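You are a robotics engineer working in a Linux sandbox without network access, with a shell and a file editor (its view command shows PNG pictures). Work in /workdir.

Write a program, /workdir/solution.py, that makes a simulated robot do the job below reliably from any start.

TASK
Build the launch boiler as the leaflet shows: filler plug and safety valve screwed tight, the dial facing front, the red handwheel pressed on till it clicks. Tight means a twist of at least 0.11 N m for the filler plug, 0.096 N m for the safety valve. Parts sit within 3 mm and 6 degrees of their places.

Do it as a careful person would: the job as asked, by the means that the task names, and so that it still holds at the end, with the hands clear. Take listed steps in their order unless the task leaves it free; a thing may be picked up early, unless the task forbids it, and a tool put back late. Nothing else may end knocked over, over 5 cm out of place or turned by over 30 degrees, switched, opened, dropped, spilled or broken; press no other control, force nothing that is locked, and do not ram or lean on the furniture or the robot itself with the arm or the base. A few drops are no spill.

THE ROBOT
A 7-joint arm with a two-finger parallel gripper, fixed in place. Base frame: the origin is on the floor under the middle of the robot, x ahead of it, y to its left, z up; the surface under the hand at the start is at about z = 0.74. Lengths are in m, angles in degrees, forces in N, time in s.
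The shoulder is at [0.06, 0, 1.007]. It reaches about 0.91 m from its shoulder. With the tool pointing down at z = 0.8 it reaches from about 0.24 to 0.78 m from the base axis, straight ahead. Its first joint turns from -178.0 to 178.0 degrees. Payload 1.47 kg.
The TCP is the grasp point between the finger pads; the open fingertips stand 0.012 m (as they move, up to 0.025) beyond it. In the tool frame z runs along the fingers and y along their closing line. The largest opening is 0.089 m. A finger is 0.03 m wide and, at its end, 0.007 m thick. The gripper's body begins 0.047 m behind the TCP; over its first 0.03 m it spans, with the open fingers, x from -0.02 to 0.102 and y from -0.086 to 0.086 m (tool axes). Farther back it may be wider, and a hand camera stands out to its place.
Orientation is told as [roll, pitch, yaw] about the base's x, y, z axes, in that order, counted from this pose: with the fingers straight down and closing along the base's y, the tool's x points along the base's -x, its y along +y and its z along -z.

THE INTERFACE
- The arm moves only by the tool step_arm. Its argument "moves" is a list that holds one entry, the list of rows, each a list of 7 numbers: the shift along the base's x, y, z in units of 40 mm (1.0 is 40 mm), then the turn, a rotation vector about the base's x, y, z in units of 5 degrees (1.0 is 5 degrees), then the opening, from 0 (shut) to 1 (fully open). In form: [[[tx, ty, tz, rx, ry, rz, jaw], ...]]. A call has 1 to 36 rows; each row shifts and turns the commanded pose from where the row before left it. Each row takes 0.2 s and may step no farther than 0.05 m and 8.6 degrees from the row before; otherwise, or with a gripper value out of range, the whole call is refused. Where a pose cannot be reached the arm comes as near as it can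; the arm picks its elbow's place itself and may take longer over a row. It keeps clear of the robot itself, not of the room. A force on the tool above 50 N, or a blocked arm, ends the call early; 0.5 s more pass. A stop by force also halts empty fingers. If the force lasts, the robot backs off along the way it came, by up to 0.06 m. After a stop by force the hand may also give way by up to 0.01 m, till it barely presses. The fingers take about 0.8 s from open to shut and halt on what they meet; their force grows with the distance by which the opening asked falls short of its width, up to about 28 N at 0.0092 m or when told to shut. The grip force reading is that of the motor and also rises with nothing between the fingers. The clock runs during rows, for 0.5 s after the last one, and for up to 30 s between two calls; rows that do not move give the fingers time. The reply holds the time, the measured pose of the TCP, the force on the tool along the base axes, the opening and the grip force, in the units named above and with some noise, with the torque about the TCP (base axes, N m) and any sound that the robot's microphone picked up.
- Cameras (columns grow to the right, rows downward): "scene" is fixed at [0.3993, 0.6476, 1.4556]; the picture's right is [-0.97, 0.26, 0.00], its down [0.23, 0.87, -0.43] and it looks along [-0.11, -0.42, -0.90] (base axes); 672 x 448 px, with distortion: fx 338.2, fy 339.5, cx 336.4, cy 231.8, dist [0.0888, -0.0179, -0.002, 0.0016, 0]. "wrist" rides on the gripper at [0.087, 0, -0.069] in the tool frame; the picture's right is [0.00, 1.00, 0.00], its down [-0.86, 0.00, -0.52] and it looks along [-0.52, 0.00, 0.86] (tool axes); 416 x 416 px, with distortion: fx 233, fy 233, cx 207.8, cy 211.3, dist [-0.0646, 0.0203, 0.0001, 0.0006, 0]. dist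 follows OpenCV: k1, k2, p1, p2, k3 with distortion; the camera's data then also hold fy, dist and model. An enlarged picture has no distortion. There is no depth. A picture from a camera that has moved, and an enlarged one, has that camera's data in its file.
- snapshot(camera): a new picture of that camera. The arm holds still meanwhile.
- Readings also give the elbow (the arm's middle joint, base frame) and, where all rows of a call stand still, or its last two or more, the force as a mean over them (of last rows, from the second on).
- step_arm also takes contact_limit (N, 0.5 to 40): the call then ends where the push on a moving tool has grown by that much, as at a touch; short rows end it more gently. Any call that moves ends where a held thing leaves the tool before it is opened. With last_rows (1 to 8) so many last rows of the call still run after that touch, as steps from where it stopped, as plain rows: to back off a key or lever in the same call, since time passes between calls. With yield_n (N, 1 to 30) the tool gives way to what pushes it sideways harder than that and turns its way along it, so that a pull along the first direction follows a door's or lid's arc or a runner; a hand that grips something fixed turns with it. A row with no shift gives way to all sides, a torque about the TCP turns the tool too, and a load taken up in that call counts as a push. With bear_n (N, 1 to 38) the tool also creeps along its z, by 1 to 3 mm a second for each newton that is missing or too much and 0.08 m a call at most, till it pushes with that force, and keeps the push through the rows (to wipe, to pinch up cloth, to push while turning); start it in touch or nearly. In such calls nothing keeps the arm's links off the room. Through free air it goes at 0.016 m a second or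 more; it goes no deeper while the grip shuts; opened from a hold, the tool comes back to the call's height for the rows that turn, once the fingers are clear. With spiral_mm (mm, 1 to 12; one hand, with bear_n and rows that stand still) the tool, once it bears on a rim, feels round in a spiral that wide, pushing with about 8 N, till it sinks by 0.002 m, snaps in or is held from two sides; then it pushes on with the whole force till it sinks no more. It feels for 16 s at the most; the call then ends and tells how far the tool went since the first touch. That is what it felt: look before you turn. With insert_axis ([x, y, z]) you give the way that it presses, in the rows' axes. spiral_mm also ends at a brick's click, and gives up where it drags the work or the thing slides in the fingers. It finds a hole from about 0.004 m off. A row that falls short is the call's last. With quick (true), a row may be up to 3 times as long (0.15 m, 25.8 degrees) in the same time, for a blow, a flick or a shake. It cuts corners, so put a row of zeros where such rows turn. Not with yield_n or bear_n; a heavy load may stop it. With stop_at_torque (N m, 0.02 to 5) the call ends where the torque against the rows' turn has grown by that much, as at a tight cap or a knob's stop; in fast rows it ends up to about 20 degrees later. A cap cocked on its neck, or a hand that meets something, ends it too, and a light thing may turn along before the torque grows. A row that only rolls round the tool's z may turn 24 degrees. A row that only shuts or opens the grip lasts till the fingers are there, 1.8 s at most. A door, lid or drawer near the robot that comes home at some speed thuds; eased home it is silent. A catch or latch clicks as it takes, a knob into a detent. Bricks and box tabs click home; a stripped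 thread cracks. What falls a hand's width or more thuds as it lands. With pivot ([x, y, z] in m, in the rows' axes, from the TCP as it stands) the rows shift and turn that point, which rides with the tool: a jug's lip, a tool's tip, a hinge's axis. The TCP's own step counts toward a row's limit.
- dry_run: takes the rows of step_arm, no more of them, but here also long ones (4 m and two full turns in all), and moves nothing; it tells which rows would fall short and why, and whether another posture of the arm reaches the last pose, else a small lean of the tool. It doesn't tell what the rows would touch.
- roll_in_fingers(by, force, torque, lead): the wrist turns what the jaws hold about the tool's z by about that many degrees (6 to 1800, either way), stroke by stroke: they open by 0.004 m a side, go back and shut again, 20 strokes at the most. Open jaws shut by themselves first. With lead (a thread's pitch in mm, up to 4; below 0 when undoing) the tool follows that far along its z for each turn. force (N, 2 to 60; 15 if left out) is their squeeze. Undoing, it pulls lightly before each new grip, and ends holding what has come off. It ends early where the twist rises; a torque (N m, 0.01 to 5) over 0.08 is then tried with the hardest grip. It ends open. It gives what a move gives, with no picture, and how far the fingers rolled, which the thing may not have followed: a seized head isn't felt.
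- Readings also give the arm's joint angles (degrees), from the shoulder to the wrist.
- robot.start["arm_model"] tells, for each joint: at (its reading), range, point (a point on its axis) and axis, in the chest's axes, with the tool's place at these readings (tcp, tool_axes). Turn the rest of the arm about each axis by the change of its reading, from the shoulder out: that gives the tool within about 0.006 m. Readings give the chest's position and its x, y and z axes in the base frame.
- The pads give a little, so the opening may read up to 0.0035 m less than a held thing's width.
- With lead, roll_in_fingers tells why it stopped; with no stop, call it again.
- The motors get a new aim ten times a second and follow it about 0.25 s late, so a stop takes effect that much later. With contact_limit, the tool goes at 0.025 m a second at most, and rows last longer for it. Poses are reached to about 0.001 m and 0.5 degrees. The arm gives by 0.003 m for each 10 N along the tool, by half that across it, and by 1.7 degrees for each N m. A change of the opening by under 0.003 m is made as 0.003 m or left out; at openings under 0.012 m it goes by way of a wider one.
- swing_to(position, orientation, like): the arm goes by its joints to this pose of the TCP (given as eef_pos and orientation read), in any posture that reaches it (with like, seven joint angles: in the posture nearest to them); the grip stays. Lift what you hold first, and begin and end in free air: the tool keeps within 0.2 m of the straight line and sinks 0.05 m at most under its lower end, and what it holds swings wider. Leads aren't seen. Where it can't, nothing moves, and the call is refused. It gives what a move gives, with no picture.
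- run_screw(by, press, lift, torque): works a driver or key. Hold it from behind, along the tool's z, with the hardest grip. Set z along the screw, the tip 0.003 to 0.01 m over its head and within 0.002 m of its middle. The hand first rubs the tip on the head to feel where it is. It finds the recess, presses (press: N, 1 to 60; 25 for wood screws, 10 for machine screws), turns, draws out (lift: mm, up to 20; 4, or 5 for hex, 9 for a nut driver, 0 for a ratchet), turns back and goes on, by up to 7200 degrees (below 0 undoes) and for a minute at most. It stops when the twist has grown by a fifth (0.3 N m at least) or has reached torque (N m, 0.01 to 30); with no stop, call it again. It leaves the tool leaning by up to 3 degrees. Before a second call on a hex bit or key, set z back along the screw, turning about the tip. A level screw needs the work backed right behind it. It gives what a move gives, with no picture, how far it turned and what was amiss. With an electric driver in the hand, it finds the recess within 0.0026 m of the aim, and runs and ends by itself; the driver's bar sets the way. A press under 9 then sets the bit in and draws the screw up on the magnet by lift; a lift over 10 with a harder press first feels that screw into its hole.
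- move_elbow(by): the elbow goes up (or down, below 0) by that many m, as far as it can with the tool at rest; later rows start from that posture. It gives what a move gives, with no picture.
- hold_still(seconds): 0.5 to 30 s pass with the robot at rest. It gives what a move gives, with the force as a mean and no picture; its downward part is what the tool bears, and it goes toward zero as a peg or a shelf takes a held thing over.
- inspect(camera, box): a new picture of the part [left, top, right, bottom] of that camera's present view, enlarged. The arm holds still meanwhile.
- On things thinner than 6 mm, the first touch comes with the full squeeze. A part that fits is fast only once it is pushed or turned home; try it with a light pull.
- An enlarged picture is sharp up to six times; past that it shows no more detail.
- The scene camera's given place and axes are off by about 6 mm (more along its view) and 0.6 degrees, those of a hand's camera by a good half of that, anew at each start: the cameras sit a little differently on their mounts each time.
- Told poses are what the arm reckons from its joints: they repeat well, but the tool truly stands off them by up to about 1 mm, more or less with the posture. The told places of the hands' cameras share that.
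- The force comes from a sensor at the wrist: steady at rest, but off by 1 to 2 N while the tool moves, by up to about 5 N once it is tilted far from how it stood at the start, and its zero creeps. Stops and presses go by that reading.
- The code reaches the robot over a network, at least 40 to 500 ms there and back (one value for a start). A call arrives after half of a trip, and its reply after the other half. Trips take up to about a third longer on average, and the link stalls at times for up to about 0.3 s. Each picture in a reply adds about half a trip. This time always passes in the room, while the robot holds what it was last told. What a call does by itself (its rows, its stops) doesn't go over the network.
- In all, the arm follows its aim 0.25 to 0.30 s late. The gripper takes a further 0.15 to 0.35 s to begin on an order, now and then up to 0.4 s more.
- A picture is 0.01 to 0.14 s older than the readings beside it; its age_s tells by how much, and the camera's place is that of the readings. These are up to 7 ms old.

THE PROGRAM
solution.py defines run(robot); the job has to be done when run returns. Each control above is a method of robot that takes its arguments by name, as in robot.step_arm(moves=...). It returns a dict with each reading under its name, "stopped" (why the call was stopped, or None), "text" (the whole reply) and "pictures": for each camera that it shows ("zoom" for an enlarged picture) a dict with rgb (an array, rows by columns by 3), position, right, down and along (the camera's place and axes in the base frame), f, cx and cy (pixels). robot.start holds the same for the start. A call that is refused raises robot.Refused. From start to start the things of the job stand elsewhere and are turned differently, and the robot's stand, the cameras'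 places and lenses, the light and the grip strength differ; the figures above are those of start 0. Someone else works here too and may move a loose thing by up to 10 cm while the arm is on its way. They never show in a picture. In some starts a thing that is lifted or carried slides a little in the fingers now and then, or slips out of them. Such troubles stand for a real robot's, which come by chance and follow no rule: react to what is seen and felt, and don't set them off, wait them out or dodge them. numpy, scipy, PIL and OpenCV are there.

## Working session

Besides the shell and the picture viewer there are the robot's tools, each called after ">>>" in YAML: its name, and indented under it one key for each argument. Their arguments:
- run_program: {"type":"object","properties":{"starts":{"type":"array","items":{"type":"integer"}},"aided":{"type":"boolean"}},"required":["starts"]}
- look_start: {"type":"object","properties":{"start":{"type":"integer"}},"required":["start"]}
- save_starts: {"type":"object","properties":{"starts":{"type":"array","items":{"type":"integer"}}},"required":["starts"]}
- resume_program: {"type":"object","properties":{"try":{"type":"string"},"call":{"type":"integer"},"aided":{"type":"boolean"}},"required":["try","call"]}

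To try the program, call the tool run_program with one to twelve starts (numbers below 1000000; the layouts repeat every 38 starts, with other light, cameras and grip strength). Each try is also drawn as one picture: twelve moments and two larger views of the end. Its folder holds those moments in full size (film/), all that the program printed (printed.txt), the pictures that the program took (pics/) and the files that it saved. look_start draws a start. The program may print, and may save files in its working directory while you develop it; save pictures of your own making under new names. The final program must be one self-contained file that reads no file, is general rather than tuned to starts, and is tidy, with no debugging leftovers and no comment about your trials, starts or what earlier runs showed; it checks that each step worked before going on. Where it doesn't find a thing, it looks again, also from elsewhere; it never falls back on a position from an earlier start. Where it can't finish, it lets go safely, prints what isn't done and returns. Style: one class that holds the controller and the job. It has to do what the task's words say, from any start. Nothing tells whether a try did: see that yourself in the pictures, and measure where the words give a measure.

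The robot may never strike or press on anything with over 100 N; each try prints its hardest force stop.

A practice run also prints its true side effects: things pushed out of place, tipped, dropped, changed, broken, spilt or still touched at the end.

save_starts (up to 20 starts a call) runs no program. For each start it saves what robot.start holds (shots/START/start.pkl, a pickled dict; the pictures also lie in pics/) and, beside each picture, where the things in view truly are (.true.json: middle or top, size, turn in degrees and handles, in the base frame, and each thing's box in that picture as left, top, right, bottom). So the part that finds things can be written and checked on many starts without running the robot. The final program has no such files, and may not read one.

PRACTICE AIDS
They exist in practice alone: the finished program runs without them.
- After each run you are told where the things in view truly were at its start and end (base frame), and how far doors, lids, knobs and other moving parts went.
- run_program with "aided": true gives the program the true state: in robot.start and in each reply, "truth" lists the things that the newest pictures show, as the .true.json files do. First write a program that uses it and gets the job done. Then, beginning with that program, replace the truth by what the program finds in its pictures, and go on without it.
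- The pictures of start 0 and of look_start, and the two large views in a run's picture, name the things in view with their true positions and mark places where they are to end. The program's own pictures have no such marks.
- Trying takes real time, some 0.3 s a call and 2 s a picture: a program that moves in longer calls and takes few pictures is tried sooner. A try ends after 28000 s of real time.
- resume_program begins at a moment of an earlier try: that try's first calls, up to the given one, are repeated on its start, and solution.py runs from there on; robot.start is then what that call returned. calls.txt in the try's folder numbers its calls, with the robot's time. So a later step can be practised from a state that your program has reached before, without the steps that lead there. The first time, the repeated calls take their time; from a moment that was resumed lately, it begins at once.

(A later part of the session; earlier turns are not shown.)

```bash
cd /workdir && cat src/50_control.py
```

```text
# ------------------------------------------------------------------ the job

class Setback(Exception):
    """A step did not work out; the message says why."""


class BoilerBuilder:
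    """Drives the arm and builds the boiler."""

    def __init__(self, robot):
        self.robot = robot
        self.arm = arm_model(robot.start)
        self.note(robot.start)
        self.opening = OPEN
        self.lens = np.eye(4)
        self.camera = robot.start['pictures']['wrist']
        self.mounts = [inverse(self.tool) @ make_view(self.camera, self.lens).told]
        self.mount = self.mounts[0]
        self.table = 740.0
        self.things = {}
        self.held = None
        self.clutter = np.zeros((0, 3))
        self.clicked = False
        self.shaken = False
        self.unloaded = np.zeros(3)
        self.trail = []  # DEV

    # -------------------------------------------------------------- moving

    def note(self, reply):
        self.reply = reply
        self.tool = pose(np.array(reply['eef_pos']) * 1000,
                         Rotation.from_euler('xyz', reply['orientation'], degrees=True).as_matrix()) @ TOOL_DOWN
        self.aim = self.tool
        self.joints = np.array(reply['joint angles'], float)
        self.width = reply['width'] * 1000
        self.force = np.array(reply['wrist_force'], float)
        return reply

    def rows_to(self, poses, start):
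        rows = []
        for T in poses:
            rows.append([*((T[:3, 3] - start[:3, 3]) / 40).tolist(),
                         *(rotation_vector(T[:3, :3] @ start[:3, :3].T) / 5).tolist(), float(self.opening / OPEN)])
            start = T
        return rows

    def follow(self, poses, step=40.0, rest=1, **options):
        """Moves the tool through the poses; gives the reason if it was stopped on the way."""
        way = [self.aim]
        for T in poses:
            way += between(way[-1], T, step, min(8.0, step))
        way += way[-1:] * rest
        for first in range(0, len(way) - 1, 36):
            self.step(self.rows_to(way[first + 1:first + 37], way[first]), **options)
            if self.reply['stopped']:
                return self.reply['stopped']
            self.aim = way[min(first + 36, len(way) - 1)]
        return None

    def step(self, rows, **options):
        """One call of the arm; a load that has left the fingers meanwhile is a setback."""
        try:
            self.note(self.robot.step_arm(moves=[rows], **options))
        except self.robot.Refused as refusal:
            raise Setback(f'the arm refused a move: {refusal}')
        if 'heard' in self.reply['text']: self.say('heard', self.reply['text'].partition('heard:')[2])  # DEV
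        if self.reply['stopped']: self.say('stopped:', self.reply['stopped'], self.force)  # DEV
        self.clicked |= any(sound in self.reply['text'].partition('heard:')[2] for sound in ('snap', 'click'))
        if self.held is not None and (self.width < self.opening + 1.5 or 'left the tool' in (self.reply['stopped'] or '')):
            self.lose_load()

    def lose_load(self):
        part, self.held, self.shaken = self.held, None, True
        part.last_seen, part.T = (self.tool @ part.grip)[:3, 3], None
        raise Setback(f'the {part.name} slipped out of the fingers')

    def settle_at(self, tool, within=0.3):
        """Steps to a pose close by until the readings agree with it."""
        for _ in range(4):
            if apart(tool, self.tool) <= within or self.follow([tool @ inverse(self.tool) @ self.aim], step=4, rest=2):
                break

    def set_opening(self, opening):
        self.opening = float(np.clip(opening, 0, OPEN))
        self.follow([self.aim], rest=3)

    def obstacles(self, *without):
        """Points on everything that stands on the table."""
        return np.vstack([self.clutter] + [moved(thing.T, thing.shape.cloud) for thing in self.things.values()
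                                           if thing.T is not None and thing is not self.held
                                           and not any(thing is other for other in without)])

    def ground_gap(self, points):
        """The least height of a set of points over the board or the table."""
        level = np.full(points.shape[:-1], self.table)
        if 'board' in self.things:
            board = self.things['board']
            p = moved(inverse(board.T), points)[..., :2]
            level[((p > board.shape.low[:2] - 1) & (p < board.shape.high[:2] + 1)).all(-1)] += BOARD_THICKNESS
        return (points[..., 2] - level).min(-1)

    def room_at(self, tool, width, cloud):
        """The hand's clearance at a pose."""
        return min(hand_gaps(tool, width, cloud)[0], self.ground_gap(moved(tool, hand_corners(width))))

    def is_free(self, way, cloud, margin=8.0):
        """Whether hand, load and forearm keep clear along a way of (tool pose, joints)."""
        for tool, joints in way:
            if self.room_at(tool, round(self.width), cloud) < margin:
                return False
            if self.held is not None:
                T, shape = tool @ self.held.grip, self.held.shape
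                p = moved(inverse(T), cloud)
                if (np.maximum(shape.low - p, p - shape.high).max(1) < margin).any() \
                        or self.ground_gap(moved(T, shape.cloud)) < margin:
                    return False
            if joints is not None and not self.forearm_is_clear(joints, cloud):
                return False
        return True

    def forearm_is_clear(self, joints, cloud):
        points = forward(self.arm, joints)[1]
        links = np.vstack([np.linspace(points[3], points[5], 8), points[6:]])
        high = cloud[cloud[:, 2] > links[:, 2].min() - 85]
        return links[:, 2].min() > self.table + 95 and not (np.linalg.norm(high[:, None] - links, axis=2) < 85).any()

    def raised(self, tool, height, seed):
        """A reachable pose over the given one, drawn toward the robot if need be, and its joints."""
        inward = unit((self.arm.points[0] - tool[:3, 3]) * (1, 1, 0))
        for pull in (0, 20, 45, 80, 120):
            T = pose(Z * max(0, height - tool[2, 3]) + inward * pull) @ tool
            joints = joints_for(self.arm, T, seed)
            if joints is not None:
                return T, joints
        return None

    def route(self, goal):
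        """A clear way to the goal: up as far as is needed, across as the joints turn, and down."""
        end = joints_for(self.arm, goal)
        if end is None:
            return None
        cloud = self.obstacles()
        near = np.linalg.norm((goal - self.tool)[:2, 3]) < 70
        for height in self.table + np.array([0, 90, 130, 170, 210, 250, 290, 340][0 if near else 2:]):
            first, last = self.raised(self.tool, height, self.joints), self.raised(goal, height, end)
            if first is None or last is None:
                continue
            count = int(max(np.linalg.norm(last[0][:3, 3] - first[0][:3, 3]) / 15, abs(last[1] - first[1]).max() / 4)) + 1
            across = [(forward(self.arm, q)[0], q) for q in np.linspace(first[1], last[1], count + 1)[1:]]
            if self.is_free(across[1:-1], cloud) and self.is_free(
                    [(T, None) for T in between(self.tool, first[0])[1:] + between(last[0], goal)[:-1]], cloud, 1.0):
                return [first[0]] + [T for T, _ in across[1:-1:2]] + [last[0], goal]
        return None

    def travel(self, goal, speed=40.0):
        """Takes the tool through free air to the goal."""
        for attempt in range(3):
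            way = self.route(goal)
            stopped = self.follow(way, step=speed) if way else 'no clear way'
            if not stopped and 4 < apart(goal, self.tool) < 15:
                stopped = self.follow([goal], rest=3)
            if not stopped and apart(goal, self.tool) < 5:
                return
            self.say('travel:', stopped, '%.1f' % apart(goal, self.tool), np.round(self.joints), np.round(joints_for(self.arm, goal) if way else 0))  # DEV
            if attempt < 2:
                self.reset_posture(goal)
        raise Setback(f'the arm did not get there: {stopped or "it fell short"}')

    def reset_posture(self, goal):
        """Rises, and swings by the joints to an elbow-up posture high over the goal."""
        first = self.raised(self.tool, self.table + 320, self.joints)
        if first is not None:
            self.follow([self.tool @ shift(z=-min(30.0, max(0.0, first[0][2, 3] - self.tool[2, 3]))), first[0]])
        last = self.raised(goal, self.table + 340, None)
        if last is not None and self.tool[2, 3] > self.table + 220:
            T, joints = last
            orientation = Rotation.from_matrix((T @ TOOL_DOWN)[:3, :3]).as_euler('xyz', degrees=True)
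            try:
                self.note(self.robot.swing_to(position=(T[:3, 3] / 1000).tolist(), orientation=orientation.tolist(),
                                              like=joints.tolist()))
            except self.robot.Refused:
                pass

    # -------------------------------------------------------------- looking

    def look(self, points=None, detail=None):
        """A picture from the hand's camera, enlarged about the points; in several parts if `detail` (mm a pixel) needs it."""
        wrist = self.camera
        size = np.array(wrist['rgb'].shape[1::-1])
        low, high, side = np.zeros(2), size, size.min()
        if points is not None:
            p = moved(inverse(self.tool @ self.mount @ self.lens), points)
            rays = p[:, :2] / np.maximum(p[:, 2:], 1.0)
            square = np.minimum((rays ** 2).sum(1, keepdims=True), 2.0)
            pixels = rays * (1 + wrist['dist'][0] * square + wrist['dist'][1] * square ** 2) * wrist['f'] + (wrist['cx'], wrist['cy'])
            low, high = (pixels.min(0) - 4).clip(0, size), (pixels.max(0) + 4).clip(0, size)
            side = np.clip(min(max(high - low), detail * side * wrist['f'] / p[:, 2].mean() if detail else side), 70, side)
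        counts = np.maximum(1, np.ceil((high - low - 0.15 * side) / (side - 6))).astype(int)
        us, vs = (np.clip((low[k] + high[k] - side) / 2 + (np.arange(n) - (n - 1) / 2) * (side - 6), 0, size[k] - side)
                  for k, n in enumerate(counts))
        picture = stitched([self.robot.inspect(camera='wrist', box=[int(u), int(v), int(u) + int(side), int(v) + int(side)])
                            ['pictures']['zoom'] for v in vs for u in us])
        view = make_view(picture, self.lens)
        if len(self.mounts) < 30:
            self.mounts.append(inverse(self.tool) @ view.told)
            self.mount = pose(np.median([T[:3, 3] for T in self.mounts], axis=0),
                              Rotation.from_matrix([T[:3, :3] for T in self.mounts]).mean().as_matrix())
        self.tool = view.tool = view.told @ inverse(self.mount)
        view.width = self.width
        view.blockers = [(hand_model(round(self.width, 1)), view.tool)]
        self.keep(view, picture)  # DEV
        return view

    def viewpoint(self, target, azimuth, elevation, distance, above):
        """The tool pose from which the camera sees the target along the azimuth, so far above its picture's middle."""
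        slope = angle_between(self.mount[:3, 2], Z)
        R = turn(Z, azimuth) @ turn(Y, elevation - 90 + slope - above) @ TOOL_DOWN
        ray = (turn(Z, azimuth) @ turn(Y, elevation))[:3, 0]
        return pose(np.asarray(target) - ray * distance - R[:3, :3] @ self.mount[:3, 3]) @ R

    def go_to_viewpoint(self, target, azimuth, elevation, distance, above=6.0, subject=None):
        """Goes to the clear and comfortable viewpoint that comes nearest to the one asked for."""
        cloud, choices = self.obstacles(), []
        others = self.obstacles(subject) - target
        others = others[others[:, 2] > 0]
        for swerve in (0, 20, -20, 45, -45, 75, -75, 110, -110):
            for flatter in (0, 10, 20, -10, -20):
                for farther in (0, 50, 100):
                    tool = self.viewpoint(target, azimuth + swerve, elevation - flatter, distance + farther, above)
                    choices.append((abs(swerve) / 30 + abs(flatter) / 12 + farther / 50, tool))
        best = (np.inf, None)
        for cost, tool in sorted(choices, key=lambda choice: choice[0]):
            if subject is not None and cost < best[0]:
                ray = unit((tool @ self.mount)[:3, 3] - target)
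                aside = np.linalg.norm(np.cross(others[others @ ray > 10], ray), axis=1).min(initial=99)
                cost += max(0, 15 - aside) / 4
            if cost < best[0]:
                joints = joints_for(self.arm, tool)
                if cost + awkwardness(joints) < best[0] and self.is_free([(tool, joints)], cloud, 14):
                    best = (cost + awkwardness(joints), tool)
        if best[1] is None:
            raise Setback('no place to look from')
        self.travel(best[1])

    def add(self, name, kind, T):
        self.things[name] = SimpleNamespace(name=name, kind=kind, shape=SHAPES[kind], T=T, last_seen=None, host=None,
                                            done=False, tries=0, searches=0, doubts=0, tried_holds=Counter())
        return self.things[name]

    def board_views(self):
        """Pictures that may show the board: the fixed camera's, then the hand's from one place after another."""
        size = self.robot.start['pictures']['scene']['rgb'].shape[1::-1]
        yield make_view(self.robot.inspect(camera='scene', box=[0, 0, *size])['pictures']['zoom'], np.eye(4))
        for azimuth in (30, 0, 60, -30):
            tool = self.viewpoint(moved(turn(Z, azimuth), (480, 0, self.table)), azimuth + 90, 70, 520, 5)
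            self.reset_posture(tool)
            self.travel(tool)
            yield self.look()

    def find_bedplate(self):
        """Finds the board roughly, then the bedplate on it and how the camera sits on the hand."""
        for view in self.board_views():
            middle = onto_level(view, view.centre, self.table + BOARD_THICKNESS)
            board = board_guess(view, pose(middle), 420, range(0, 360, 3), 6.0)
            self.add('board', 'board', board)
            self.add('bedplate', 'bedplate', board @ shift(z=BOARD_THICKNESS))
            self.clutter = moved(board, UNSEEN)
            try:
                if self.calibrate():
                    return
            except Setback:
                pass
        raise Setback('the bedplate was not found')

    def calibrate(self):
        """Fits the camera's seat to views of the fingers and from all round the bedplate; tells whether they agree."""
        bedplate = self.things['bedplate']
        T, views, fingers = bedplate.T, [], []
        for azimuth, elevation in ((180, 80), (180, 48), (-90, 86), (0, 48), (0, 88), (-90, 64)):
            self.go_to_viewpoint(moved(T, (30, -5, 0)), heading(T[:3, 0]) + azimuth, elevation, 270 if views else 350)
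            views.append(self.look(moved(T, bedplate.shape.cloud * (1.1 if views else 1.4))))
< truncated lines 283-750 >
...)], step=4, contact_limit=4)
        self.weigh()
        self.lower(goal, 9, 3.0)
        self.ease()
        self.let_go(opening)
        if part.kind in LOOSE and part.T[2, 2] > 0.9:
            middle = moved(part.T, part.shape.middle)
            upright = swing(part.T[:3, 2], Z) @ pose(rotation=part.T[:3, :3])
            part.T = self.resting(part, (*middle[:2], moved(part.T, part.shape.cloud)[:, 2].min()), upright)

    # -------------------------------------------------------------- setting parts in

    def hosts(self, part):
        """What a part sits on."""
        return [self.things[name] for name in (HOSTS[part.name], 'separator top')[:1 + (part.kind == 'bend')]]

    def seat(self, part):
        """The pose in which a part is set in: the bend spans two unions, and screws and wheel stand proud at first."""
        hosts = self.hosts(part)
        T = hosts[0].T @ SEATS[part.name]
        if part.kind == 'bend':
            near, far = moved(T, (-20, 0, 0)), moved(hosts[1].T, (0, 0, 17))
            return pose((*(near + far)[:2] / 2, T[2, 3])) @ turn(Z, heading(far - near))
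        return T @ shift(z=PROUD.get(part.kind, 0))

    def carry_along(self, thing, T):
        """Gives a thing a new pose, and takes along what is built on it."""
        change, thing.T = T @ inverse(thing.T), T
        for other in self.things.values():
            if other.host == thing.name:
                self.carry_along(other, change @ other.T)

    def sight_round(self, point, *subjects, views=(), detail=None):
        """Looks at the assembly round a point, and corrects the poses of what is built to how the arm finds them from here."""
        views = [*views, self.look(point + 130 * sphere(20) * (1, 1, 0.3), detail)]
        bedplate, barrel = self.things['bedplate'], self.things['barrel']
        built = list({thing.name: thing for thing in (bedplate, barrel, *subjects) if thing is bedplate or thing.host}.values())
        things = [[thing.shape, thing.T, self.prepare(views, thing), PLAY.get(thing.kind, SNUG)] for thing in built]
        lens = fit_lens(things, [view for thing in things for view in thing[2]], self.lens, (4, 2.5, 1.5, 1, 0.7, 0.5), (1.0, 0.1))
        supports, counts = np.transpose([edge_support(*thing[:3]) for thing in things])
        change = views[0].told @ self.lens @ inverse(views[0].told @ lens)
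        middle = subjects[0].T[:3, 3]
        change = pose(moved(change, middle)) @ turn(Z, rotation_vector(change)[2]) @ pose(-middle)
        self.say('assembly', (moved(change, middle) - middle).round(1), 'yaw %.2f' % rotation_vector(change)[2], *['%s %s s%.2f n%d' % (b.name, (departure(b.T, t[1])[:3]).round(1), s, n) for b, t, s, n in zip(built, things, supports, counts)])  # DEV
        if counts[supports > 0.35].sum() > 60:
            for thing, (_, T, _, _), support in zip(built, things, supports):
                self.carry_along(thing, change @ T if support > 0.35 else thing.T)
        for thing, support, count in zip(built, supports, counts):
            if thing is not bedplate and thing is subjects[0] and support < 0.3 and count > 150:
                self.shaken = True
                raise Setback(f'the {thing.name} was not made out')

    def hover(self, part, plan):
        """Brings the held part just over its seat and aims by sight; gives the seat."""
        above = shift(z=KINDS[part.kind].entry + 12)
        for attempt in range(3):
            tool = above @ self.seat(part) @ plan.spin @ inverse(part.grip)
            if attempt and apart(tool, self.aim) < 3:
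                break
            self.travel(tool, 25)
            view = self.check_grip(part)
            self.sight_round(self.seat(part)[:3, 3], *self.hosts(part), views=[view])
        goal = self.seat(part) @ plan.spin
        if self.room_at(goal @ inverse(part.grip), plan.release, self.obstacles()) < -0.5:
            raise Setback(f'the {part.name} has slid too far in the fingers')
        self.settle_at(above @ goal @ inverse(part.grip), 0.6)
        return goal

    def set_in(self, part, plan):
        """Takes the held part to its seat, works it in and lets it go."""
        entry = KINDS[part.kind].entry
        self.clicked &= part.kind != 'wheel'
        for attempt in range(4):
            goal = self.hover(part, plan)
            self.weigh()
            self.lower(goal, entry)
            if attempt > 1 and self.height_over(goal) > entry - 2:
                self.bear_down(8, 3, spiral_mm=2.5)
                self.lower(goal, entry)
            away = (self.tool @ part.grip - goal)[:3, 3]
            entered = -3 < away[2] < (max(2, entry - 2.5) if attempt else max(2, entry / 2.5)) and np.linalg.norm(away[:2]) < 3.5
            self.say('seated' if entered else 'STUCK', self.where(inverse(goal) @ self.tool @ part.grip, 1), self.force - self.unloaded)  # DEV
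            self.ease()
            if entered:
                self.let_go(plan.release)
                part.T = goal
                return
            self.follow([shift(z=entry + 12 - self.height_over(goal)) @ self.tool], step=3)
        raise Setback(f'the {part.name} did not go in')

    def sits(self, part, T, view):
        """Whether the view shows a part at the pose, and not plainly raised or cocked; None if too little of it is in sight."""
        own = self.prepare([view], part)
        count = len(edges_in_view(part.shape, T, own[0])[0])
        if count < 0.25 * len(visible_edges(part.shape, moved(inverse(T), view.T[:3, 3]))[0]):
            return None
        give = (1.5 if part.kind == 'barrel' else 0.5, 0.5, 2, 2, 2, 30 if KINDS[part.kind].round else 2)
        guesses = [np.eye(4), shift(z=4)] + [about(part.shape.middle, turn(axis, angle)) @ shift(z=3)
                                             for axis in (X, Y) for angle in (6, -6)]
        fits = [fitted(part.kind, T @ guess, own, (2.5, 1.5, 1, 0.7, 0.5), give) for guess in guesses]
        fits.append(fitted(part.kind, T, own, (1.2, 0.7, 0.5), np.divide(give, 8)))
        there = max((one.support for one in fits if self.misfit(part, T, one.T) < 2.2), default=0)
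        one = max(fits, key=lambda one: one.support)  # DEV
        self.say('sits', part.name, 's%.2f n%d' % (there, count), 'best %.2f' % one.support, self.where(inverse(T) @ one.T, 1))  # DEV
        return there > max(0.45, max(one.support for one in fits) - 0.12)

    def misfit(self, part, place, T):
        """How far a pose is from a place, in mm or in steps of two degrees; a round part may be turned at will."""
        turned = np.linalg.norm(rotation_vector(inverse(place) @ T))
        angle = angle_between(place[:3, 2], T[:3, 2]) if KINDS[part.kind].round else turned
        return max(np.linalg.norm(moved(place, part.shape.middle) - moved(T, part.shape.middle)), angle / 2)

    def nearest_place(self, part):
        """The pose in its seat that comes nearest to the part's own."""
        traits, seat = KINDS[part.kind], self.seat(part)
        return min((about_middle(part.kind, seat @ spin, flip) for spin in traits.turns for flip in traits.flips),
                   key=lambda place: apart(place, part.T))

    def check_seat(self, part):
        """Makes sure by sight that a part is in its seat, and counts it as built."""
        host = self.hosts(part)[0]
        for azimuth in (45, -45, 0):
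            middle = moved(part.T, part.shape.middle)
            self.go_to_viewpoint(middle, heading(middle) + azimuth, 50, 170 + part.shape.reach, subject=part)
            self.sight_round(middle, host, detail=0.55)
            place = self.nearest_place(part)
            view = self.look_at(part, place)
            if any(self.sits(part, shift(z=-sunk) @ place, view) for sunk in {0, PROUD.get(part.kind, 0)}):
                part.T, part.host = place, host.name
                return
        raise Setback(f'the {part.name} does not sit in its place')

    def come_down_on(self, part, height, width):
        """Brings the fingertips, opened to the width, straight down to 4 mm over a height on a part that is set in."""
        top = inverse(part.T) @ self.seat(part) @ shift(z=height + tip_reach(width))
        grips = [top @ turn(Z, angle) @ TOOL_DOWN for angle in range(0, 360, 30)]
        postures = [(joints_for(self.arm, part.T @ grip), grip) for grip in grips]
        grip = min(postures, key=lambda one: np.inf if one[0] is None else abs(one[0][6] + 60))[1]
        self.set_opening(width + 10 * (part.kind in TWISTS))
        self.travel(shift(z=40) @ part.T @ grip)
        self.sight_round(part.T[:3, 3], *self.hosts(part))
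        if self.follow([shift(z=4) @ part.T @ grip], step=4, contact_limit=4):
            self.follow([shift(z=30) @ self.tool], step=10)
            raise Setback(f'the fingers met something on the way to the {part.name}')
        return part.T @ grip

    def tighten(self, part):
        """Screws a part that stands in its bush down until it takes well over the twist that is asked for."""
        width, height = {'plug': (22, 11), 'valve': (16, 9)}[part.kind]
        tool = self.come_down_on(part, height, width)
        self.settle_at(tool)
        try:
            self.note(self.robot.roll_in_fingers(by=1500, torque=1.45 * TWISTS[part.kind], lead=1.0))
        except self.robot.Refused as refusal:
            raise Setback(f'the arm refused to turn the {part.name}: {refusal}')
        stopped = self.reply['stopped'] or ''
        self.say('roll', self.where(inverse(tool) @ self.tool, 1), self.joints[6], stopped, self.reply.get('fingers rolled'), self.reply['text'].partition('heard')[2])  # DEV
        self.let_go(width + 10)
        if 'torque asked' not in stopped:
            raise Setback(f'the {part.name} did not come tight')

    def press_home(self, part):
        """Presses the wheel down with the fingertips, harder each time, until it clicks."""
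        tool = self.come_down_on(part, part.shape.high[2], 8)
        self.settle_at(shift(z=4) @ tool)
        self.weigh()
        self.follow([shift(z=-6) @ tool], step=1, contact_limit=3)
        self.say('touch', (self.tool - tool)[:3, 3].round(1), self.force - self.unloaded)  # DEV
        for force in (14, 21, 28, 36):
            if not self.clicked and (self.tool - tool)[2, 3] > -6:
                self.bear_down(force, 6)
                self.say('press', force, (self.tool - tool)[:3, 3].round(1), self.force - self.unloaded, self.clicked)  # DEV
        self.follow([shift(z=8) @ self.tool], step=2, rest=0)
        self.follow([shift(z=35) @ self.aim], step=12)
        if not self.clicked:
            raise Setback(f'the {part.name} did not click')

    # -------------------------------------------------------------- the job as a whole

    def advance(self, part):
        """Takes a part one move nearer to being built in."""
        self.tag = part.name  # DEV
        views = self.locate(part)
        if self.misfit(part, self.nearest_place(part), part.T) > 2.2 + PROUD.get(part.kind, 0):
            plan = self.plan(part)
            if plan is None:
                self.push(part)
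                return
            self.say('plan', part.name, 'via' if plan.spin is None else 'final', 'cost %.1f pitch %.0f w%.0f open %.0f/%.0f' % (plan.cost, plan.pitch, plan.width, plan.opening, plan.release), 'tip', moved(inverse(plan.grip), Z * tip_reach(plan.width)).round(1), 'lean %.0f %.0f' % tuple(angle_between((T @ inverse(plan.grip))[:3, 2], -Z) for T in (plan.start, plan.goal)))  # DEV
            part.tried_holds[plan.width, plan.pitch] += 0.4
            self.pick(part, plan, views)
            if plan.spin is None:
                self.set_down(plan.goal, plan.release)
                return
            self.set_in(part, plan)
        self.check_seat(part)
        if part.kind in TWISTS:
            self.tighten(part)
        elif part.kind == 'wheel':
            self.press_home(part)
        part.T, part.done = shift(z=-PROUD.get(part.kind, 0)) @ part.T, True
        self.checkpoint(part.name)  # DEV

    def review(self):
        """Looks the boiler over from several sides, and takes parts that are plainly not in their places as loose again."""
        self.tag = 'review'  # DEV
        self.shaken, bedplate = False, self.things['bedplate']
        verdicts = {part.name: [] for part in self.things.values() if part.done}
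        for azimuth in (45, -45, 0):
            doubtful = [self.things[name] for name, seen in verdicts.items() if not any(seen)]
            if not doubtful:
                break
            middle = moved(bedplate.T, (30, 0, 60))
            self.go_to_viewpoint(middle, heading(middle) + azimuth, 50, 300)
            self.sight_round(middle, bedplate, detail=0.55)
            for part in doubtful:
                verdicts[part.name].append(self.sits(part, part.T, self.look_at(part, part.T)))
        for name, seen in verdicts.items():
            part = self.things[name]
            if not any(seen) and seen.count(False) > 1 and part.doubts < 2:
                print(f'the {name} seems to be out of its place')
                part.done, part.host, part.doubts = False, None, part.doubts + 1

    def unfinished(self):
        return [name for name, _, _ in STEPS if name not in self.things or not self.things[name].done]

    def build(self):
        """Works through the leaflet's steps, trying each again after a setback, and looks the result over."""
        self.tag = 'cal'  # DEV
        self.find_bedplate()
        self.tag = 'sweep'  # DEV
        self.survey()
        while self.unfinished():
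            part = self.things[self.unfinished()[0]]
            part.tries += 1
            if part.tries > 14:
                raise Setback(f'the {part.name} could not be put in its place')
            try:
                if self.held is not None:
                    self.set_down(self.held.T, self.held.room)
                if not self.shaken:
                    part.host = None
                    self.advance(part)
                if self.shaken or not self.unfinished():
                    self.review()
            except Setback as setback:
                print(setback)

    def finish(self):
        """Lets go of what is still held, takes the hand clear and tells what is not done."""
        try:
            if self.held is not None:
                self.set_down(self.held.T, self.held.room)
        except Setback as setback:
            print(setback)
        try:
            if self.held is not None:
                self.follow([shift(z=self.table - self.tool[2, 3]) @ self.tool], step=4, contact_limit=3)
                self.let_go(self.held.room)
            clear = self.raised(self.tool, self.table + 320, self.joints)
            if clear is not None:
                self.follow([clear[0]], step=20)
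        except Setback as setback:
            print(setback)
        print('not done: ' + ', '.join(self.unfinished()) if self.unfinished() else 'the boiler is built')
```

```bash
cd /workdir && sed -n 280,520p src/50_control.py
```

```text
        for azimuth, elevation in ((180, 80), (180, 48), (-90, 86), (0, 48), (0, 88), (-90, 64)):
            self.go_to_viewpoint(moved(T, (30, -5, 0)), heading(T[:3, 0]) + azimuth, elevation, 270 if views else 350)
            views.append(self.look(moved(T, bedplate.shape.cloud * (1.1 if views else 1.4))))
            if len(views) == 1:
                T = board_guess(views[0], T, 50, range(-5, 6), 2.0)
            views.append(self.look(moved(T, [(x, y, 5) for x in (-80, 80) for y in (-45, 45)])))
        for opening in (30, OPEN):
            self.set_opening(opening)
            shape = hand_model(round(self.width, 1), 3)
            view = self.look(moved(self.tool, shape.cloud), 0.25)
            view.blockers = []
            fingers.append([shape, view.tool, [view], (1e-3,) * 6])
        every, tries = views + [finger[2][0] for finger in fingers], []
        for depth in range(-12, 13, 3):
            lens = fit_lens(fingers, every, shift(z=depth), (8, 4, 2.5, 1.5, 1, 0.7))
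            tries.append((sum(edge_support(*finger[:3])[0] for finger in fingers), lens))
        things = [[bedplate.shape, T, views, (8, 8, 0.01, 0.01, 0.01, 3)]] + fingers
        lens = fit_lens(things, every, max(tries, key=lambda one: one[0])[1], (7, 5, 3))
        things[0][3] = (8, 8, 8, 0.01, 0.01, 3)
        lens = fit_lens(things, every, lens, (2.5, 1.5, 1, 0.7, 0.5))
        T = things[0][1]
        support = [edge_support(*thing[:3])[0] for thing in things]
        print('lens', lens[:3, 3].round(1), rotation_vector(lens).round(2), T[:3, 3].round(1), np.round(support, 2))  # DEV
        if support[0] < 0.5 or min(support) < 0.35:
            return False
        self.lens, self.table = lens, T[2, 3] - 2 * BOARD_THICKNESS
        bedplate.T, self.things['board'].T = T, T @ shift(z=-BOARD_THICKNESS)
        return True

    def sweep(self, swerve=0):
        """Fine pictures of the board and the table round it, each spot from two or more sides, and wide ones."""
        board = self.things['board'].T
        views, wide_views = [], []
        for xs, azimuth in (((-270, 30, 330), 180), ((330, 30, -270), 0)):
            for x in xs:
                self.go_to_viewpoint(moved(board, (x, -30, 0)), heading(board[:3, 0]) + azimuth + swerve, 66, 430, 8)
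                views.append(self.look(moved(board, [(x + dx, y, 0) for dx in (-175, 175) for y in (-245, 195)]), 0.62))
                wide_views.append(self.look())
        return views, wide_views

    def prepare(self, views, *subjects):
        """Copies of the views that have their paints and know what may stand in the way of the subjects."""
        blockers = [(thing.shape, self.tool @ thing.grip if thing is self.held else thing.T) for thing in self.things.values()
                    if thing.T is not None and thing.kind not in ('board', 'bedplate', 'racks')
                    and not any(thing is subject for subject in subjects)]
        for view in views:
            if view.paints is None:
                view.paints = paint_maps(view, self.wood)
            open_pixels(view)
        return [SimpleNamespace(**{**vars(view), 'blockers': view.blockers[:1] + blockers}) for view in views]

    def steady(self, views):
        """Corrects each view's camera by the board and the bedplate."""
        for view in views:
            fit_lens([[self.things[name].shape, self.things[name].T, [view], (1e-3,) * 6] for name in ('board', 'bedplate')],
                     [view], self.lens, (4, 2.5, 1.5, 1), (0.7, 0.15))
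        return views

    def survey(self):
        """Looks the table over and finds the leaflet and the parts."""
        board = self.things['board'].T
        views, wide_views = self.sweep()
        self.wood = wood_tone(views, board)
        leaflet = leaflet_guess(wide_views, board, self.wood)
        self.add('leaflet', 'leaflet', fit(SHAPES['leaflet'], leaflet, wide_views, (8, 5, 3, 2), (8, 5, 5, 1, 0.3, 2)))
        self.add('racks', 'racks', board)
        for name, _, _ in STEPS:
            self.add(name, name.rstrip(' 12'), board @ RACKED[name] if name in RACKED else None)
        self.find_missing(self.steady(views), (-440, 500), (-242, 215))
        self.clutter = np.zeros((0, 3))

    def find_missing(self, views, xs, ys):
        """Looks for all parts whose place is not known, in a stretch of the board's frame."""
        missing = [thing for thing in self.things.values() if thing.T is None]
        known = [(thing.shape, thing.T) for thing in self.things.values()
                 if thing.T is not None and thing.kind not in ('board', 'racks')]
        for one in find_parts([thing.kind for thing in missing], self.prepare(views), self.things['board'].T,
                              np.arange(*xs, 2.0), np.arange(*ys, 2.0), known):
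            next(thing for thing in missing if thing.kind == one.kind and thing.T is None).T = one.T
            self.say('found', one.kind, self.where(one.T), 's%.2f i%.2f o%.2f' % (one.support, one.inside, one.outside))  # DEV

    def search_for(self, part):
        """Looks for a part round the place where it was last seen, then all over the table."""
        board, swerve = self.things['board'].T, (0, 40, -40, 75, -75)[part.searches % 5]
        part.searches += 1
        if part.last_seen is not None:
            x, y, _ = moved(inverse(board), part.last_seen)
            views, part.last_seen = [], None
            for azimuth, elevation in ((-70, 62), (10, 85), (70, 62)):
                centre = moved(board, (x, y, 0))
                self.go_to_viewpoint(centre, heading(centre) + azimuth + swerve / 2, elevation, 360)
                views.append(self.look(moved(board, [(x + dx, y + dy, 0) for dx in (-130, 130) for dy in (-130, 130)]), 0.6))
            self.find_missing(self.steady(views), (x - 150, x + 150), (y - 150, y + 150))
        if part.T is None:
            views = self.steady(self.sweep(swerve)[0])
            self.check_places(views)
            self.find_missing(views, (-480, 540), (-242, 240))
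        if part.T is None:
            raise Setback(f'the {part.name} was not found')

    def check_places(self, views):
        """Forgets the places of loose parts that the views show to be empty."""
        for part in self.things.values():
            if part.kind in KINDS and part.T is not None and part.host is None and part is not self.held:
                middle = moved(part.T, part.shape.middle)
                own = best_views(self.prepare(views, part), middle, 2)
                if own and in_sight(own[0], moved(part.T, part.shape.cloud[::20])).mean() > 0.7:
                    one = fitted(part.kind, part.T, own, (3, 2, 1.2), (1.5, 1.5, 0.5, 2, 2, 2))
                    if one.support < 0.33 and one.inside < one.outside + 0.15:
                        self.say('gone', part.name, 's%.2f i%.2f o%.2f' % (one.support, one.inside, one.outside))  # DEV
                        part.T, part.last_seen = None, middle

    def look_at(self, part, T, margin=8.0):
        return self.look(moved(T, np.where(CORNERS, part.shape.high + margin, part.shape.low - margin)))

    def locate(self, part):
        """Finds where a part lies now, from above and from the side; gives the views."""
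        searches = part.searches
        for _ in range(4):
            if part.T is None:
                part.last_seen = part.last_seen if part.searches == searches else None
                self.search_for(part)
            middle = moved(part.T, part.shape.middle)
            self.go_to_viewpoint(middle, heading(middle) + 50, 85, 240, subject=part)
            self.check_places([self.look(middle + 150 * sphere(20) * (1, 1, 0))])
            for other in [thing for thing in self.things.values() if thing.T is None and thing.last_seen is not None]:
                if other is not part and other.T is None and np.linalg.norm(other.last_seen - middle) < 200:
                    self.search_for(other)
            if part.T is None:
                continue
            views = [self.look_at(part, part.T, 12)]
            self.go_to_viewpoint(middle, heading(middle) - 50, 48, 150 + part.shape.reach, subject=part)
            views = self.prepare(views + [self.look_at(part, part.T, 12)], part)
            for view in views:
                view.play = 0.6
            one = fitted(part.kind, part.T, views, (4, 3, 2, 1.2, 0.7))
            if part.kind in LOOSE or one.support < 0.6:
                rivals = [one] + sightings(part.kind, [middle], views, self.things['board'].T)[:1]
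                one = max((polished(part.kind, rival.T, views) for rival in rivals), key=lambda one: one.worth)
            self.say('located', part.name, self.where(one.T), 's%.2f i%.2f o%.2f' % (one.support, one.inside, one.outside), 'moved %.1f' % np.linalg.norm(moved(one.T, part.shape.middle) - middle))  # DEV
            singles = [edge_support(part.shape, one.T, [view]) for view in one.views]
            if one.support > 0.42 and has_its_paint(one, 0) and all(support > 0.3 or count < 20 for support, count in singles):
                part.T = one.T
                return views
            part.T, part.last_seen = None, middle
        raise Setback(f'the {part.name} was not made out')

    # -------------------------------------------------------------- choosing a grip

    def stance(self, hold, T, cloud, drop):
        """For each offset of a hold on a part at T: what it costs, the opening to come or go with, and the lift it needs."""
        tool = T @ hold.frame
        corners = moved(tool, hand_corners(hold.width))
        corners = corners[corners[:, 2] < corners[:, 2].min() + 14]
        floor = self.ground_gap(corners + (hold.offsets @ tool[:3, :3].T)[:, None])
        lift = np.clip(1.5 - floor, 0, drop)
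        costs, openings = np.full((2, len(floor)), np.inf)
        usable = floor + lift > -0.1
        if usable.any():
            shut = hand_gaps(tool, hold.width, cloud, hold.offsets[usable], most=8.0)
            for spare, penalty in ((6.5, 0), (3.0, 0.4), (1.8, 2.0)):
                opening = min(OPEN, hold.width + 2 * spare)
                gap = np.minimum(shut, hand_gaps(tool, opening, cloud, hold.offsets[usable], most=8.0))
                cost = np.full(len(floor), np.inf)
                cost[usable] = np.where(gap > 1, 2 / np.maximum(gap, 1), np.inf) + penalty
                openings[cost < costs], costs = opening, np.minimum(cost, costs)
        return costs + 1 / np.maximum(floor + lift, 0.5) + lift / 3, openings, lift

    def posture_cost(self, tool, cloud):
        """What it costs the arm to stand at a pose, from which it must be able to draw back and to rise."""
        joints = joints_for(self.arm, tool)
        if joints is None or not self.forearm_is_clear(joints, cloud) or not self.raised(tool, tool[2, 3] + 30, joints):
            return np.inf
        return max(awkwardness(joints), awkwardness(joints_for(self.arm, tool @ shift(z=-45), joints)))

    def best_stances(self, hold, poses, cloud, bound, drop=0.0):
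        """For each offset of a hold, the cheapest of the part's (cost, pose) pairs: its cost, pose and opening."""
        best, openings, chosen = np.full(len(hold.costs), np.inf), np.zeros(len(hold.costs)), np.zeros((len(hold.costs), 4, 4))
        for extra, T in poses:
            extra += lean_cost(T @ hold.frame)
            if extra >= bound:
                continue
            costs, opening, lift = self.stance(hold, T, cloud, drop)
            costs += np.linalg.norm(hold.centres @ (T @ hold.frame)[:2, :3].T, axis=1) / 60
            better = costs + extra < np.minimum(best, bound)
            if better.any():
                costs += extra + self.posture_cost(T @ hold.frame @ pose(hold.offsets[np.where(better, costs, np.inf).argmin()]), cloud)
                better = costs < best
                best[better], openings[better], chosen[better] = costs[better], opening[better], T
                chosen[better, 2, 3] += lift[better]
        return best, chosen, openings

    def plan_move(self, part, T, goals, bound, drop=0.0):
        """The cheapest grip that takes the part from T to one of the (cost, pose) pairs which goals(hold) gives."""
        traits, cloud = KINDS[part.kind], self.obstacles(part)
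        T = shift(z=max(0, -self.ground_gap(moved(T, part.shape.cloud)))) @ T
        if traits.round and abs(T[2, 2]) < 0.95:
            T = T @ turn(Z, heading(T[2, :2]) + 90 * (part.kind == 'valve'))
        starts = [(0, about_middle(part.kind, T, flip) @ spin) for flip in traits.flips
                  for spin in (traits.turns if traits.round else traits.turns[:1])]
        hopes = [(hold.costs.min() + min(lean_cost(start @ hold.frame) for _, start in starts)
                  + min((cost + lean_cost(goal @ hold.frame) for cost, goal in goals(hold)), default=np.inf), hold)
                 for hold in holds(part.kind)]
        plan = None
        for hope, hold in sorted(hopes, key=lambda one: one[0]):
            if hope + 0.7 >= bound:
                break
            taking, start, opening = self.best_stances(hold, starts, cloud, bound)
            taking += part.tried_holds[hold.width, hold.pitch]
            if taking.min() < bound:
                leaving, goal, release = self.best_stances(hold, goals(hold), cloud, bound - taking.min(), drop)
                k = (hold.costs + taking + leaving).argmin()
                if hold.costs[k] + taking[k] + leaving[k] < bound:
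                    bound = hold.costs[k] + taking[k] + leaving[k]
                    plan = SimpleNamespace(cost=bound, start=start[k], goal=goal[k], opening=opening[k], release=release[k],
                                           width=hold.width, grip=inverse(hold.frame @ pose(hold.offsets[k])), pitch=hold.pitch,
                                           contact=hold.centres[k] - hold.offsets[k], spin=None)
        return plan

    def crowding(self, part, spots):
        """How awkward it is to take a part from each of the spots: for the things round it, the board's edge and the reach."""
        board, cloud = self.things['board'], self.obstacles(part)
        room = cKDTree(cloud[:, :2]).query(spots[:, :2])[0]
        tall = cKDTree(cloud[cloud[:, 2] > board.T[2, 3] + 25, :2]).query(spots[:, :2])[0]
        p = moved(inverse(board.T), spots)[:, :2]
        outside = np.maximum(board.shape.low[:2] - p, p - board.shape.high[:2]).max(1).clip(0)
        return (40 / np.maximum(room - 0.7 * min(part.shape.reach, 50), 3) + 80 / np.maximum(tall, 8) + outside / 15
                + abs(np.linalg.norm(spots[:, :2], axis=1) - 500) / 150)

    def free_spots(self, part, count):
        """Places on the board with room to put a part down, best first."""
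        spots = moved(self.things['board'].T, [(x, y, 0) for x in range(-300, 400, 10) for y in range(-180, 90, 10)])
        costs, chosen = self.crowding(part, spots), []
        for _ in range(count):
            chosen.append(spots[costs.argmin()])
            costs[np.linalg.norm(spots - chosen[-1], axis=1) < 90] = np.inf
        return chosen

    def resting(self, part, spot, attitude):
        """The pose of a part that is turned so and touches the ground at the spot."""
        T = attitude @ pose(-part.shape.middle)
```

```bash
cd /workdir && sed -n 520,755p src/50_control.py
```

```text
        T = attitude @ pose(-part.shape.middle)
        return pose(spot - Z * moved(T, part.shape.cloud)[:, 2].min()) @ T

    def has_room(self, part, T, *but):
        """Whether nothing is in the way of a part at the pose but the given things and the board."""
        others = self.obstacles(part, self.things['board'], *but)
        return cKDTree(moved(T, part.shape.cloud)).query(others, distance_upper_bound=5)[0].min() > 2

    def plan(self, part):
        """A move into the part's seat if there is one; else one that stands it up, or lays it down handier."""
        plan = self.plan_final(part, part.T, 7) or self.plan_standing(part, part.T) or self.plan_final(part, part.T, 14)
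        return plan or self.plan_lying(part)

    def plan_final(self, part, T, bound):
        seat = self.seat(part)
        goals = [(0, seat @ spin) for spin in KINDS[part.kind].turns]
        plan = self.plan_move(part, T, lambda hold: goals, bound)
        if plan is not None:
            plan.spin = inverse(seat) @ plan.goal
        return plan

    def plan_standing(self, part, T):
        """A move that stands the part on the board or in its holder; a shield is leaned on end against a saddle."""
        shape, board = part.shape, self.things['board'].T
        if part.kind in ('barrel', 'bend', 'shield'):
            places = [board @ RACKED[part.name] @ spin for spin in KINDS[part.kind].turns]
            if part.kind == 'shield':
                places = [self.things['bedplate'].T @ turn(Z, side) @ shift(92, 0, 0.7) @ turn(Y, -20) @ turn(Z, face)
                          @ shift(25, 0, 50) @ turn(Y, -90) @ about(shape.middle, turn(Y, end))
                          for side in (0, 180) for face in (90, -90) for end in (0, 180)]
            if any(apart(place, T) < 15 for place in places):
                return None
            holders = [self.things[name] for name in ('racks', 'bedplate', 'saddle 1', 'saddle 2')]
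            sequels = [(self.plan_final(part, place, 14), place) for place in places if self.has_room(part, place, *holders)]
            places = [(sequel.cost / 4, place) for sequel, place in sequels if sequel]
            return self.plan_move(part, T, lambda hold: places, 16)
        base = shape.cloud[shape.cloud[:, 2] < shape.low[2] + 0.1, :2].max(0).min()
        lean = 0.45 * heading((shape.middle[2] - shape.low[2], base))
        if lean < 7 and part.kind != 'saddle':
            return None
        spots = self.free_spots(part, 2)

        @lru_cache(None)
        def goals(axis, sign):
            return [(rank / 3 + share ** 3 / 2, self.resting(part, spot, turn(Z, yaw) @ turn(axis, -sign * lean * share)))
                    for rank, spot in enumerate(spots) for share in (0, 1, 1.7)[:1 + 2 * abs(sign)] for yaw in range(0, 360, 30)]
        return self.plan_move(part, T, lambda hold: goals(tuple(hold.axis), int(np.sign(hold.pitch))), 12, 5.0)

    def plan_lying(self, part):
        """A move that lays the part down in the open, so that it can be taken on from there."""
        flat = X if KINDS[part.kind].round and part.kind != 'valve' else KINDS[part.kind].lands[0].axis
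        attitudes, spots = [swing(flat, Z), swing(-flat, Z)], self.free_spots(part, 4)
        if part.kind == 'barrel':
            attitudes = [turn(Z, heading(part.T[:3, 0])) @ turn(X, 70 * np.sign(part.T[2, 1]))]
            spots.append(np.r_[moved(part.T, part.shape.middle)[:2], self.table + BOARD_THICKNESS])
        groups = [[self.resting(part, spot, turn(Z, yaw) @ attitude) for spot in spots]
                  for attitude in attitudes for yaw in range(0, 360, 45)]
        groups = [[T for T in group if self.has_room(part, T)] for group in groups]
        while any(groups):
            plan = self.plan_move(part, part.T, lambda hold: [(0, T) for group in groups for T in group], 16, 3.0)
            if plan is None or self.plan_final(part, plan.goal, 7) or self.plan_standing(part, plan.goal) \
                    or self.plan_final(part, plan.goal, 10):
                return plan
            groups = [group for group in groups if all(apart(T, plan.goal) > 5 for T in group)]
        return None

    def push_ways(self, part):
        """The (cost, direction, length) of straight pushes that take a part to more open ground, best first."""
        cloud, own = self.obstacles(part), moved(part.T, part.shape.cloud)
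        middle, heights = moved(part.T, part.shape.middle), cloud[:, 2] - own[:, 2].min()
        walls = cKDTree(cloud[(heights > 2.5) & (heights < max(14, np.ptp(own[:, 2]))), :2])
        core = (middle + 0.6 * (own[::7] - middle))[:, :2]
        least = min(0.7 * walls.query(core)[0].min(), 0.35 * part.shape.reach)
        ways = [(way, length) for way in (turn(Z, yaw)[:3, 0] for yaw in range(0, 360, 15)) for length in (20, 40, 60)
                if walls.query(core + np.arange(0, length + 1, 2)[:, None, None] * way[:2])[0].min() > least]
        costs = self.crowding(part, np.array([middle] + [middle + way * length for way, length in ways]))
        return sorted(((cost + length / 50, way, length) for cost, (way, length) in zip(costs[1:], ways) if cost < costs[0] + 1),
                      key=lambda one: one[0])

    def plan_push(self, part):
        """Tool poses from and to which the shut fingers push a part that cannot be gripped where it lies."""
        cloud, own = self.obstacles(part), moved(part.T, part.shape.cloud)
        middle, floor, height = moved(part.T, part.shape.middle), own[:, 2].min(), np.ptp(own[:, 2])
        near = cloud[np.linalg.norm(cloud - middle, axis=1) < 380]
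        leans = [turn(Y, pitch) for pitch in (0, 25, -25, 50, -50, 68, -68)] + [turn(X, roll) for roll in (20, -20, 40, -40)]
        choices = [(cost + lean_cost(lean @ TOOL_DOWN) + abs(side) / 12 + 2 * share + spin % 90 / 60, way, length, spin, lean, side, share)
                   for cost, way, length in self.push_ways(part) for spin in range(0, 360, 45) for lean in leans
                   for side in (0, 8, -8) for share in (0.15, 0.6)]
        for _, way, length, spin, lean, side, share in sorted(choices, key=lambda choice: choice[0]):
            R = turn(Z, heading(way) + spin) @ lean @ TOOL_DOWN
            tips = moved(R, hand_corners(0))
            tips = tips[tips[:, 2] < tips[:, 2].min() + max(2, min(height, 20) * (1 - share))]
            aside = np.cross(Z, way)
            start = pose(way * ((own @ way).min() - (tips @ way).max() - 2.5) + aside * (middle @ aside + side - (tips @ aside).mean())
                         + Z * (floor + max(1.8, share * min(height, 20)) - tips[:, 2].min())) @ R
            path = [pose(way * s) @ start for s in np.arange(0, length + 4, 4)]
            lifted = [T @ shift(z=-z) for T in (start, path[-1]) for z in (15, 30, 45)]
            if all(self.room_at(T, 0, near) > 1.2 for T in path + lifted) and hand_gaps(start, 0, own)[0] > 1 \
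                    and self.posture_cost(start, cloud) + self.posture_cost(path[-1], cloud) < 4:
                return start, path[-1]
        raise Setback(f'there is no grip for the {part.name}')

    # -------------------------------------------------------------- handling

    def reach_for(self, part, plan, views):
        """Looks at a part once more from just over it, and puts the open fingers round it."""
        tool = plan.start @ inverse(plan.grip)
        own = moved(inverse(tool), moved(plan.start, part.shape.cloud))
        back = shift(z=np.clip(own[:, 2].min() - tip_reach(plan.opening) - 10, -70, -25))
        self.set_opening(plan.opening)
        self.travel(tool @ back)
        last = self.prepare([self.look_at(part, part.T)], part)
        one = fitted(part.kind, part.T, last + views, (2, 1.2, 0.7, 0.5), (2, 2, 2, 3, 3, 3))
        support = edge_support(part.shape, one.T, last)[0]
        self.say('hover', self.where(one.T), 's%.2f last %.2f' % (one.support, support))  # DEV
        if support < 0.35:
            part.T, part.last_seen = None, tool[:3, 3]
            raise Setback(f'the {part.name} is no longer there')
        tool, part.T = one.T @ inverse(part.T) @ tool, one.T @ inverse(part.T) @ plan.start
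        self.follow([tool @ back], step=10, rest=0)
        if self.follow([tool @ shift(z=-8)], step=4, rest=0, contact_limit=4) or self.follow([tool], step=1.5, contact_limit=4):
            if apart(tool, self.tool) > 2.5:
                self.follow([self.tool @ back], step=10)
                raise Setback(f'the fingers met something on the way to the {part.name}')
        self.settle_at(tool, 0.5)

    def pick(self, part, plan, views):
        """Takes a part as planned and lifts it clear."""
        self.reach_for(part, plan, views)
        x, _, z = moved(inverse(self.tool) @ part.T @ inverse(plan.grip), plan.contact) - plan.contact
        self.set_opening(plan.width - 12)
        self.say('grip', 'w%.1f of %.1f' % (self.width, plan.width), self.reply['grasp_force'], self.force, np.round((x, z), 1))  # DEV
        if abs(self.width - plan.width) > 3:
            self.let_go(plan.opening)
            raise Setback(f'the fingers missed the {part.name}')
        part.grip, part.contact, part.room, self.held = shift(x, 0, z) @ plan.grip, plan.contact, plan.opening, part
        out = part.T[:3, 2] if part.T[2, 2] > 0.99 else Z
        if self.follow([pose(out * 14) @ self.aim], step=3, rest=0, contact_limit=18):
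            self.let_go(plan.opening)
            raise Setback(f'the {part.name} did not come free')
        above = self.raised(self.aim, self.aim[2, 3] + 25, self.joints)
        if above is not None:
            self.follow([above[0]], step=10, rest=0)
        self.mishap(part)  # DEV

    def push(self, part):
        """Pushes a part into the open with the shut fingers."""
        start, end = self.plan_push(part)
        self.say('push', self.where(start), self.where(end))  # DEV
        self.set_opening(0)
        self.travel(start @ shift(z=-45))
        if not self.follow([start], step=3, contact_limit=4):
            self.follow([end], step=3, contact_limit=8)
        part.T, part.last_seen = None, moved(part.T, part.shape.middle) + (self.tool - start)[:3, 3]
        self.follow([pose(2 * unit((start - end)[:3, 3])) @ self.tool @ shift(z=-z) for z in (0, 45)], step=8)

    def let_go(self, opening):
        """Opens the fingers and draws them away."""
        if self.held is not None:
            self.held.T, self.held = self.tool @ self.held.grip, None
        self.set_opening(opening)
        self.follow([self.aim @ shift(z=-12)], step=4, rest=0)
        self.follow([self.aim @ shift(z=-28)], step=12)

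    def check_grip(self, part):
        """Sees how the held part sits between the fingers, where it may have slid down or tipped; gives the view."""
        view = self.look_at(part, self.tool @ part.grip, 12)
        T, own = self.tool @ part.grip, self.prepare([view], part)
        pads = self.tool @ pose(part.contact) @ turn(Y, heading(-self.tool[2, [2, 0]]))

        def best(slides, reaches, give):
            fits = [fitted(part.kind, pads @ slide @ inverse(pads) @ T, own, reaches, give, pads) for slide in slides]
            return max(fits, key=lambda one: one.support - 0.008 * apart(pads, one.T @ inverse(T) @ pads))

        one = best([shift(0, y, z) for y in (0, -0.8, 0.8) for z in (0, 3, 6, 9)], (1.5, 1, 0.7, 0.5), (0.5, 0.7, 1, 0.7, 0.3, 0.7))
        if one.support < 0.9:
            pitches = (-5, 5, -12, 12, -22, 22) + (-35, 35, -50, 50, -70, 70) * bool(one.support < 0.5)
            tipped = best([shift(z=z) @ turn(Y, pitch) for z in (0, 6) for pitch in pitches],
                          (4, 2.5, 1.5, 1, 0.7, 0.5), (1, 0.7, 4, 1, 10, 1))
            self.say('pitch? s%.2f vs %.2f' % (tipped.support, one.support), self.where(inverse(pads) @ tipped.T @ inverse(T) @ pads, 1)) if tipped.support > one.support + 0.04 else 0  # DEV
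            one = tipped if tipped.support > one.support + 0.1 else one
        self.say('in hand s%.2f' % one.support, self.where(inverse(pads) @ one.T @ inverse(T) @ pads, 1))  # DEV
        if one.support < 0.35:
            raise Setback(f'the {part.name} has turned in the fingers')
        part.grip = inverse(self.tool) @ one.T
        return view

    def height_over(self, goal):
        return (self.tool @ self.held.grip - goal)[2, 3]

    def lower(self, goal, entry, push=5.0):
        """Lowers the held part toward its goal, giving way to what it touches, until it bears; it is rocked where it sticks."""
        rocking = [turn(axis, angle) for axis in (Z, X, Y) for angle in (0.8, -1.6, 0.8)]
        stalls, last = 0, np.inf
        for _ in range(40):
            force, away = self.force - self.unloaded, (self.tool @ self.held.grip - goal)[:3, 3]
            bearing = force[2] > 0.55 * push
            stalls, last = (stalls + 1) * (bearing and away[2] > last - 0.25), away[2]
            self.trail.append('%.1f,%.1f,%.1f:%.1f,%.1f,%.1f' % (*away, *force))  # DEV
            if away[2] < -4 or bearing and away[2] < min(2.2, entry / 2.5) or stalls > 1 and not rocking:
                break
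            free = np.linalg.norm(force) < 1 and away[2] > entry - 1
            aside = -away[:2].clip(-1.5, 1.5) if free else (force[:2] / 4).clip(-0.6, 0.6)
            down = np.clip((push - force[2]) / 2.2, -1, 2) + free * (away[2] > entry + 4)
            rock = goal @ rocking.pop(0) @ inverse(goal) if stalls > 1 else np.eye(4)
            self.follow([shift(*aside, -down) @ rock @ self.aim], step=1.6, rest=2)
        self.say('lower', *self.trail); self.trail.clear()  # DEV

    def weigh(self):
        """Notes the force on the tool at rest and out of touch."""
        self.follow([self.aim], rest=2)
        self.unloaded = self.force

    def bear_down(self, force, rows=8, **options):
        self.step(self.rows_to([self.aim] * rows, self.aim), bear_n=force, insert_axis=[0, 0, -1], **options)

    def ease(self):
        """Takes the load off the tool."""
        force = self.force - self.unloaded
        if np.linalg.norm(force) > 1.5:
            self.follow([pose((force - Z * min(1.0, force[2])) / (6, 6, 3)) @ self.aim], step=1.6, rest=2)

    def set_down(self, goal, opening):
        """Puts the held part down at a pose other than its seat."""
        part = self.held
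        self.travel(shift(z=25 + KINDS[part.kind].entry) @ goal @ inverse(part.grip), 25)
        try:
            self.check_grip(part)
        except Setback as setback:
            print(setback)
        self.follow([shift(z=18) @ goal @ inverse(part.grip)], step=4, contact_limit=4)
        self.weigh()
        self.lower(goal, 9, 3.0)
        self.ease()
        self.let_go(opening)
        if part.kind in LOOSE and part.T[2, 2] > 0.9:
```

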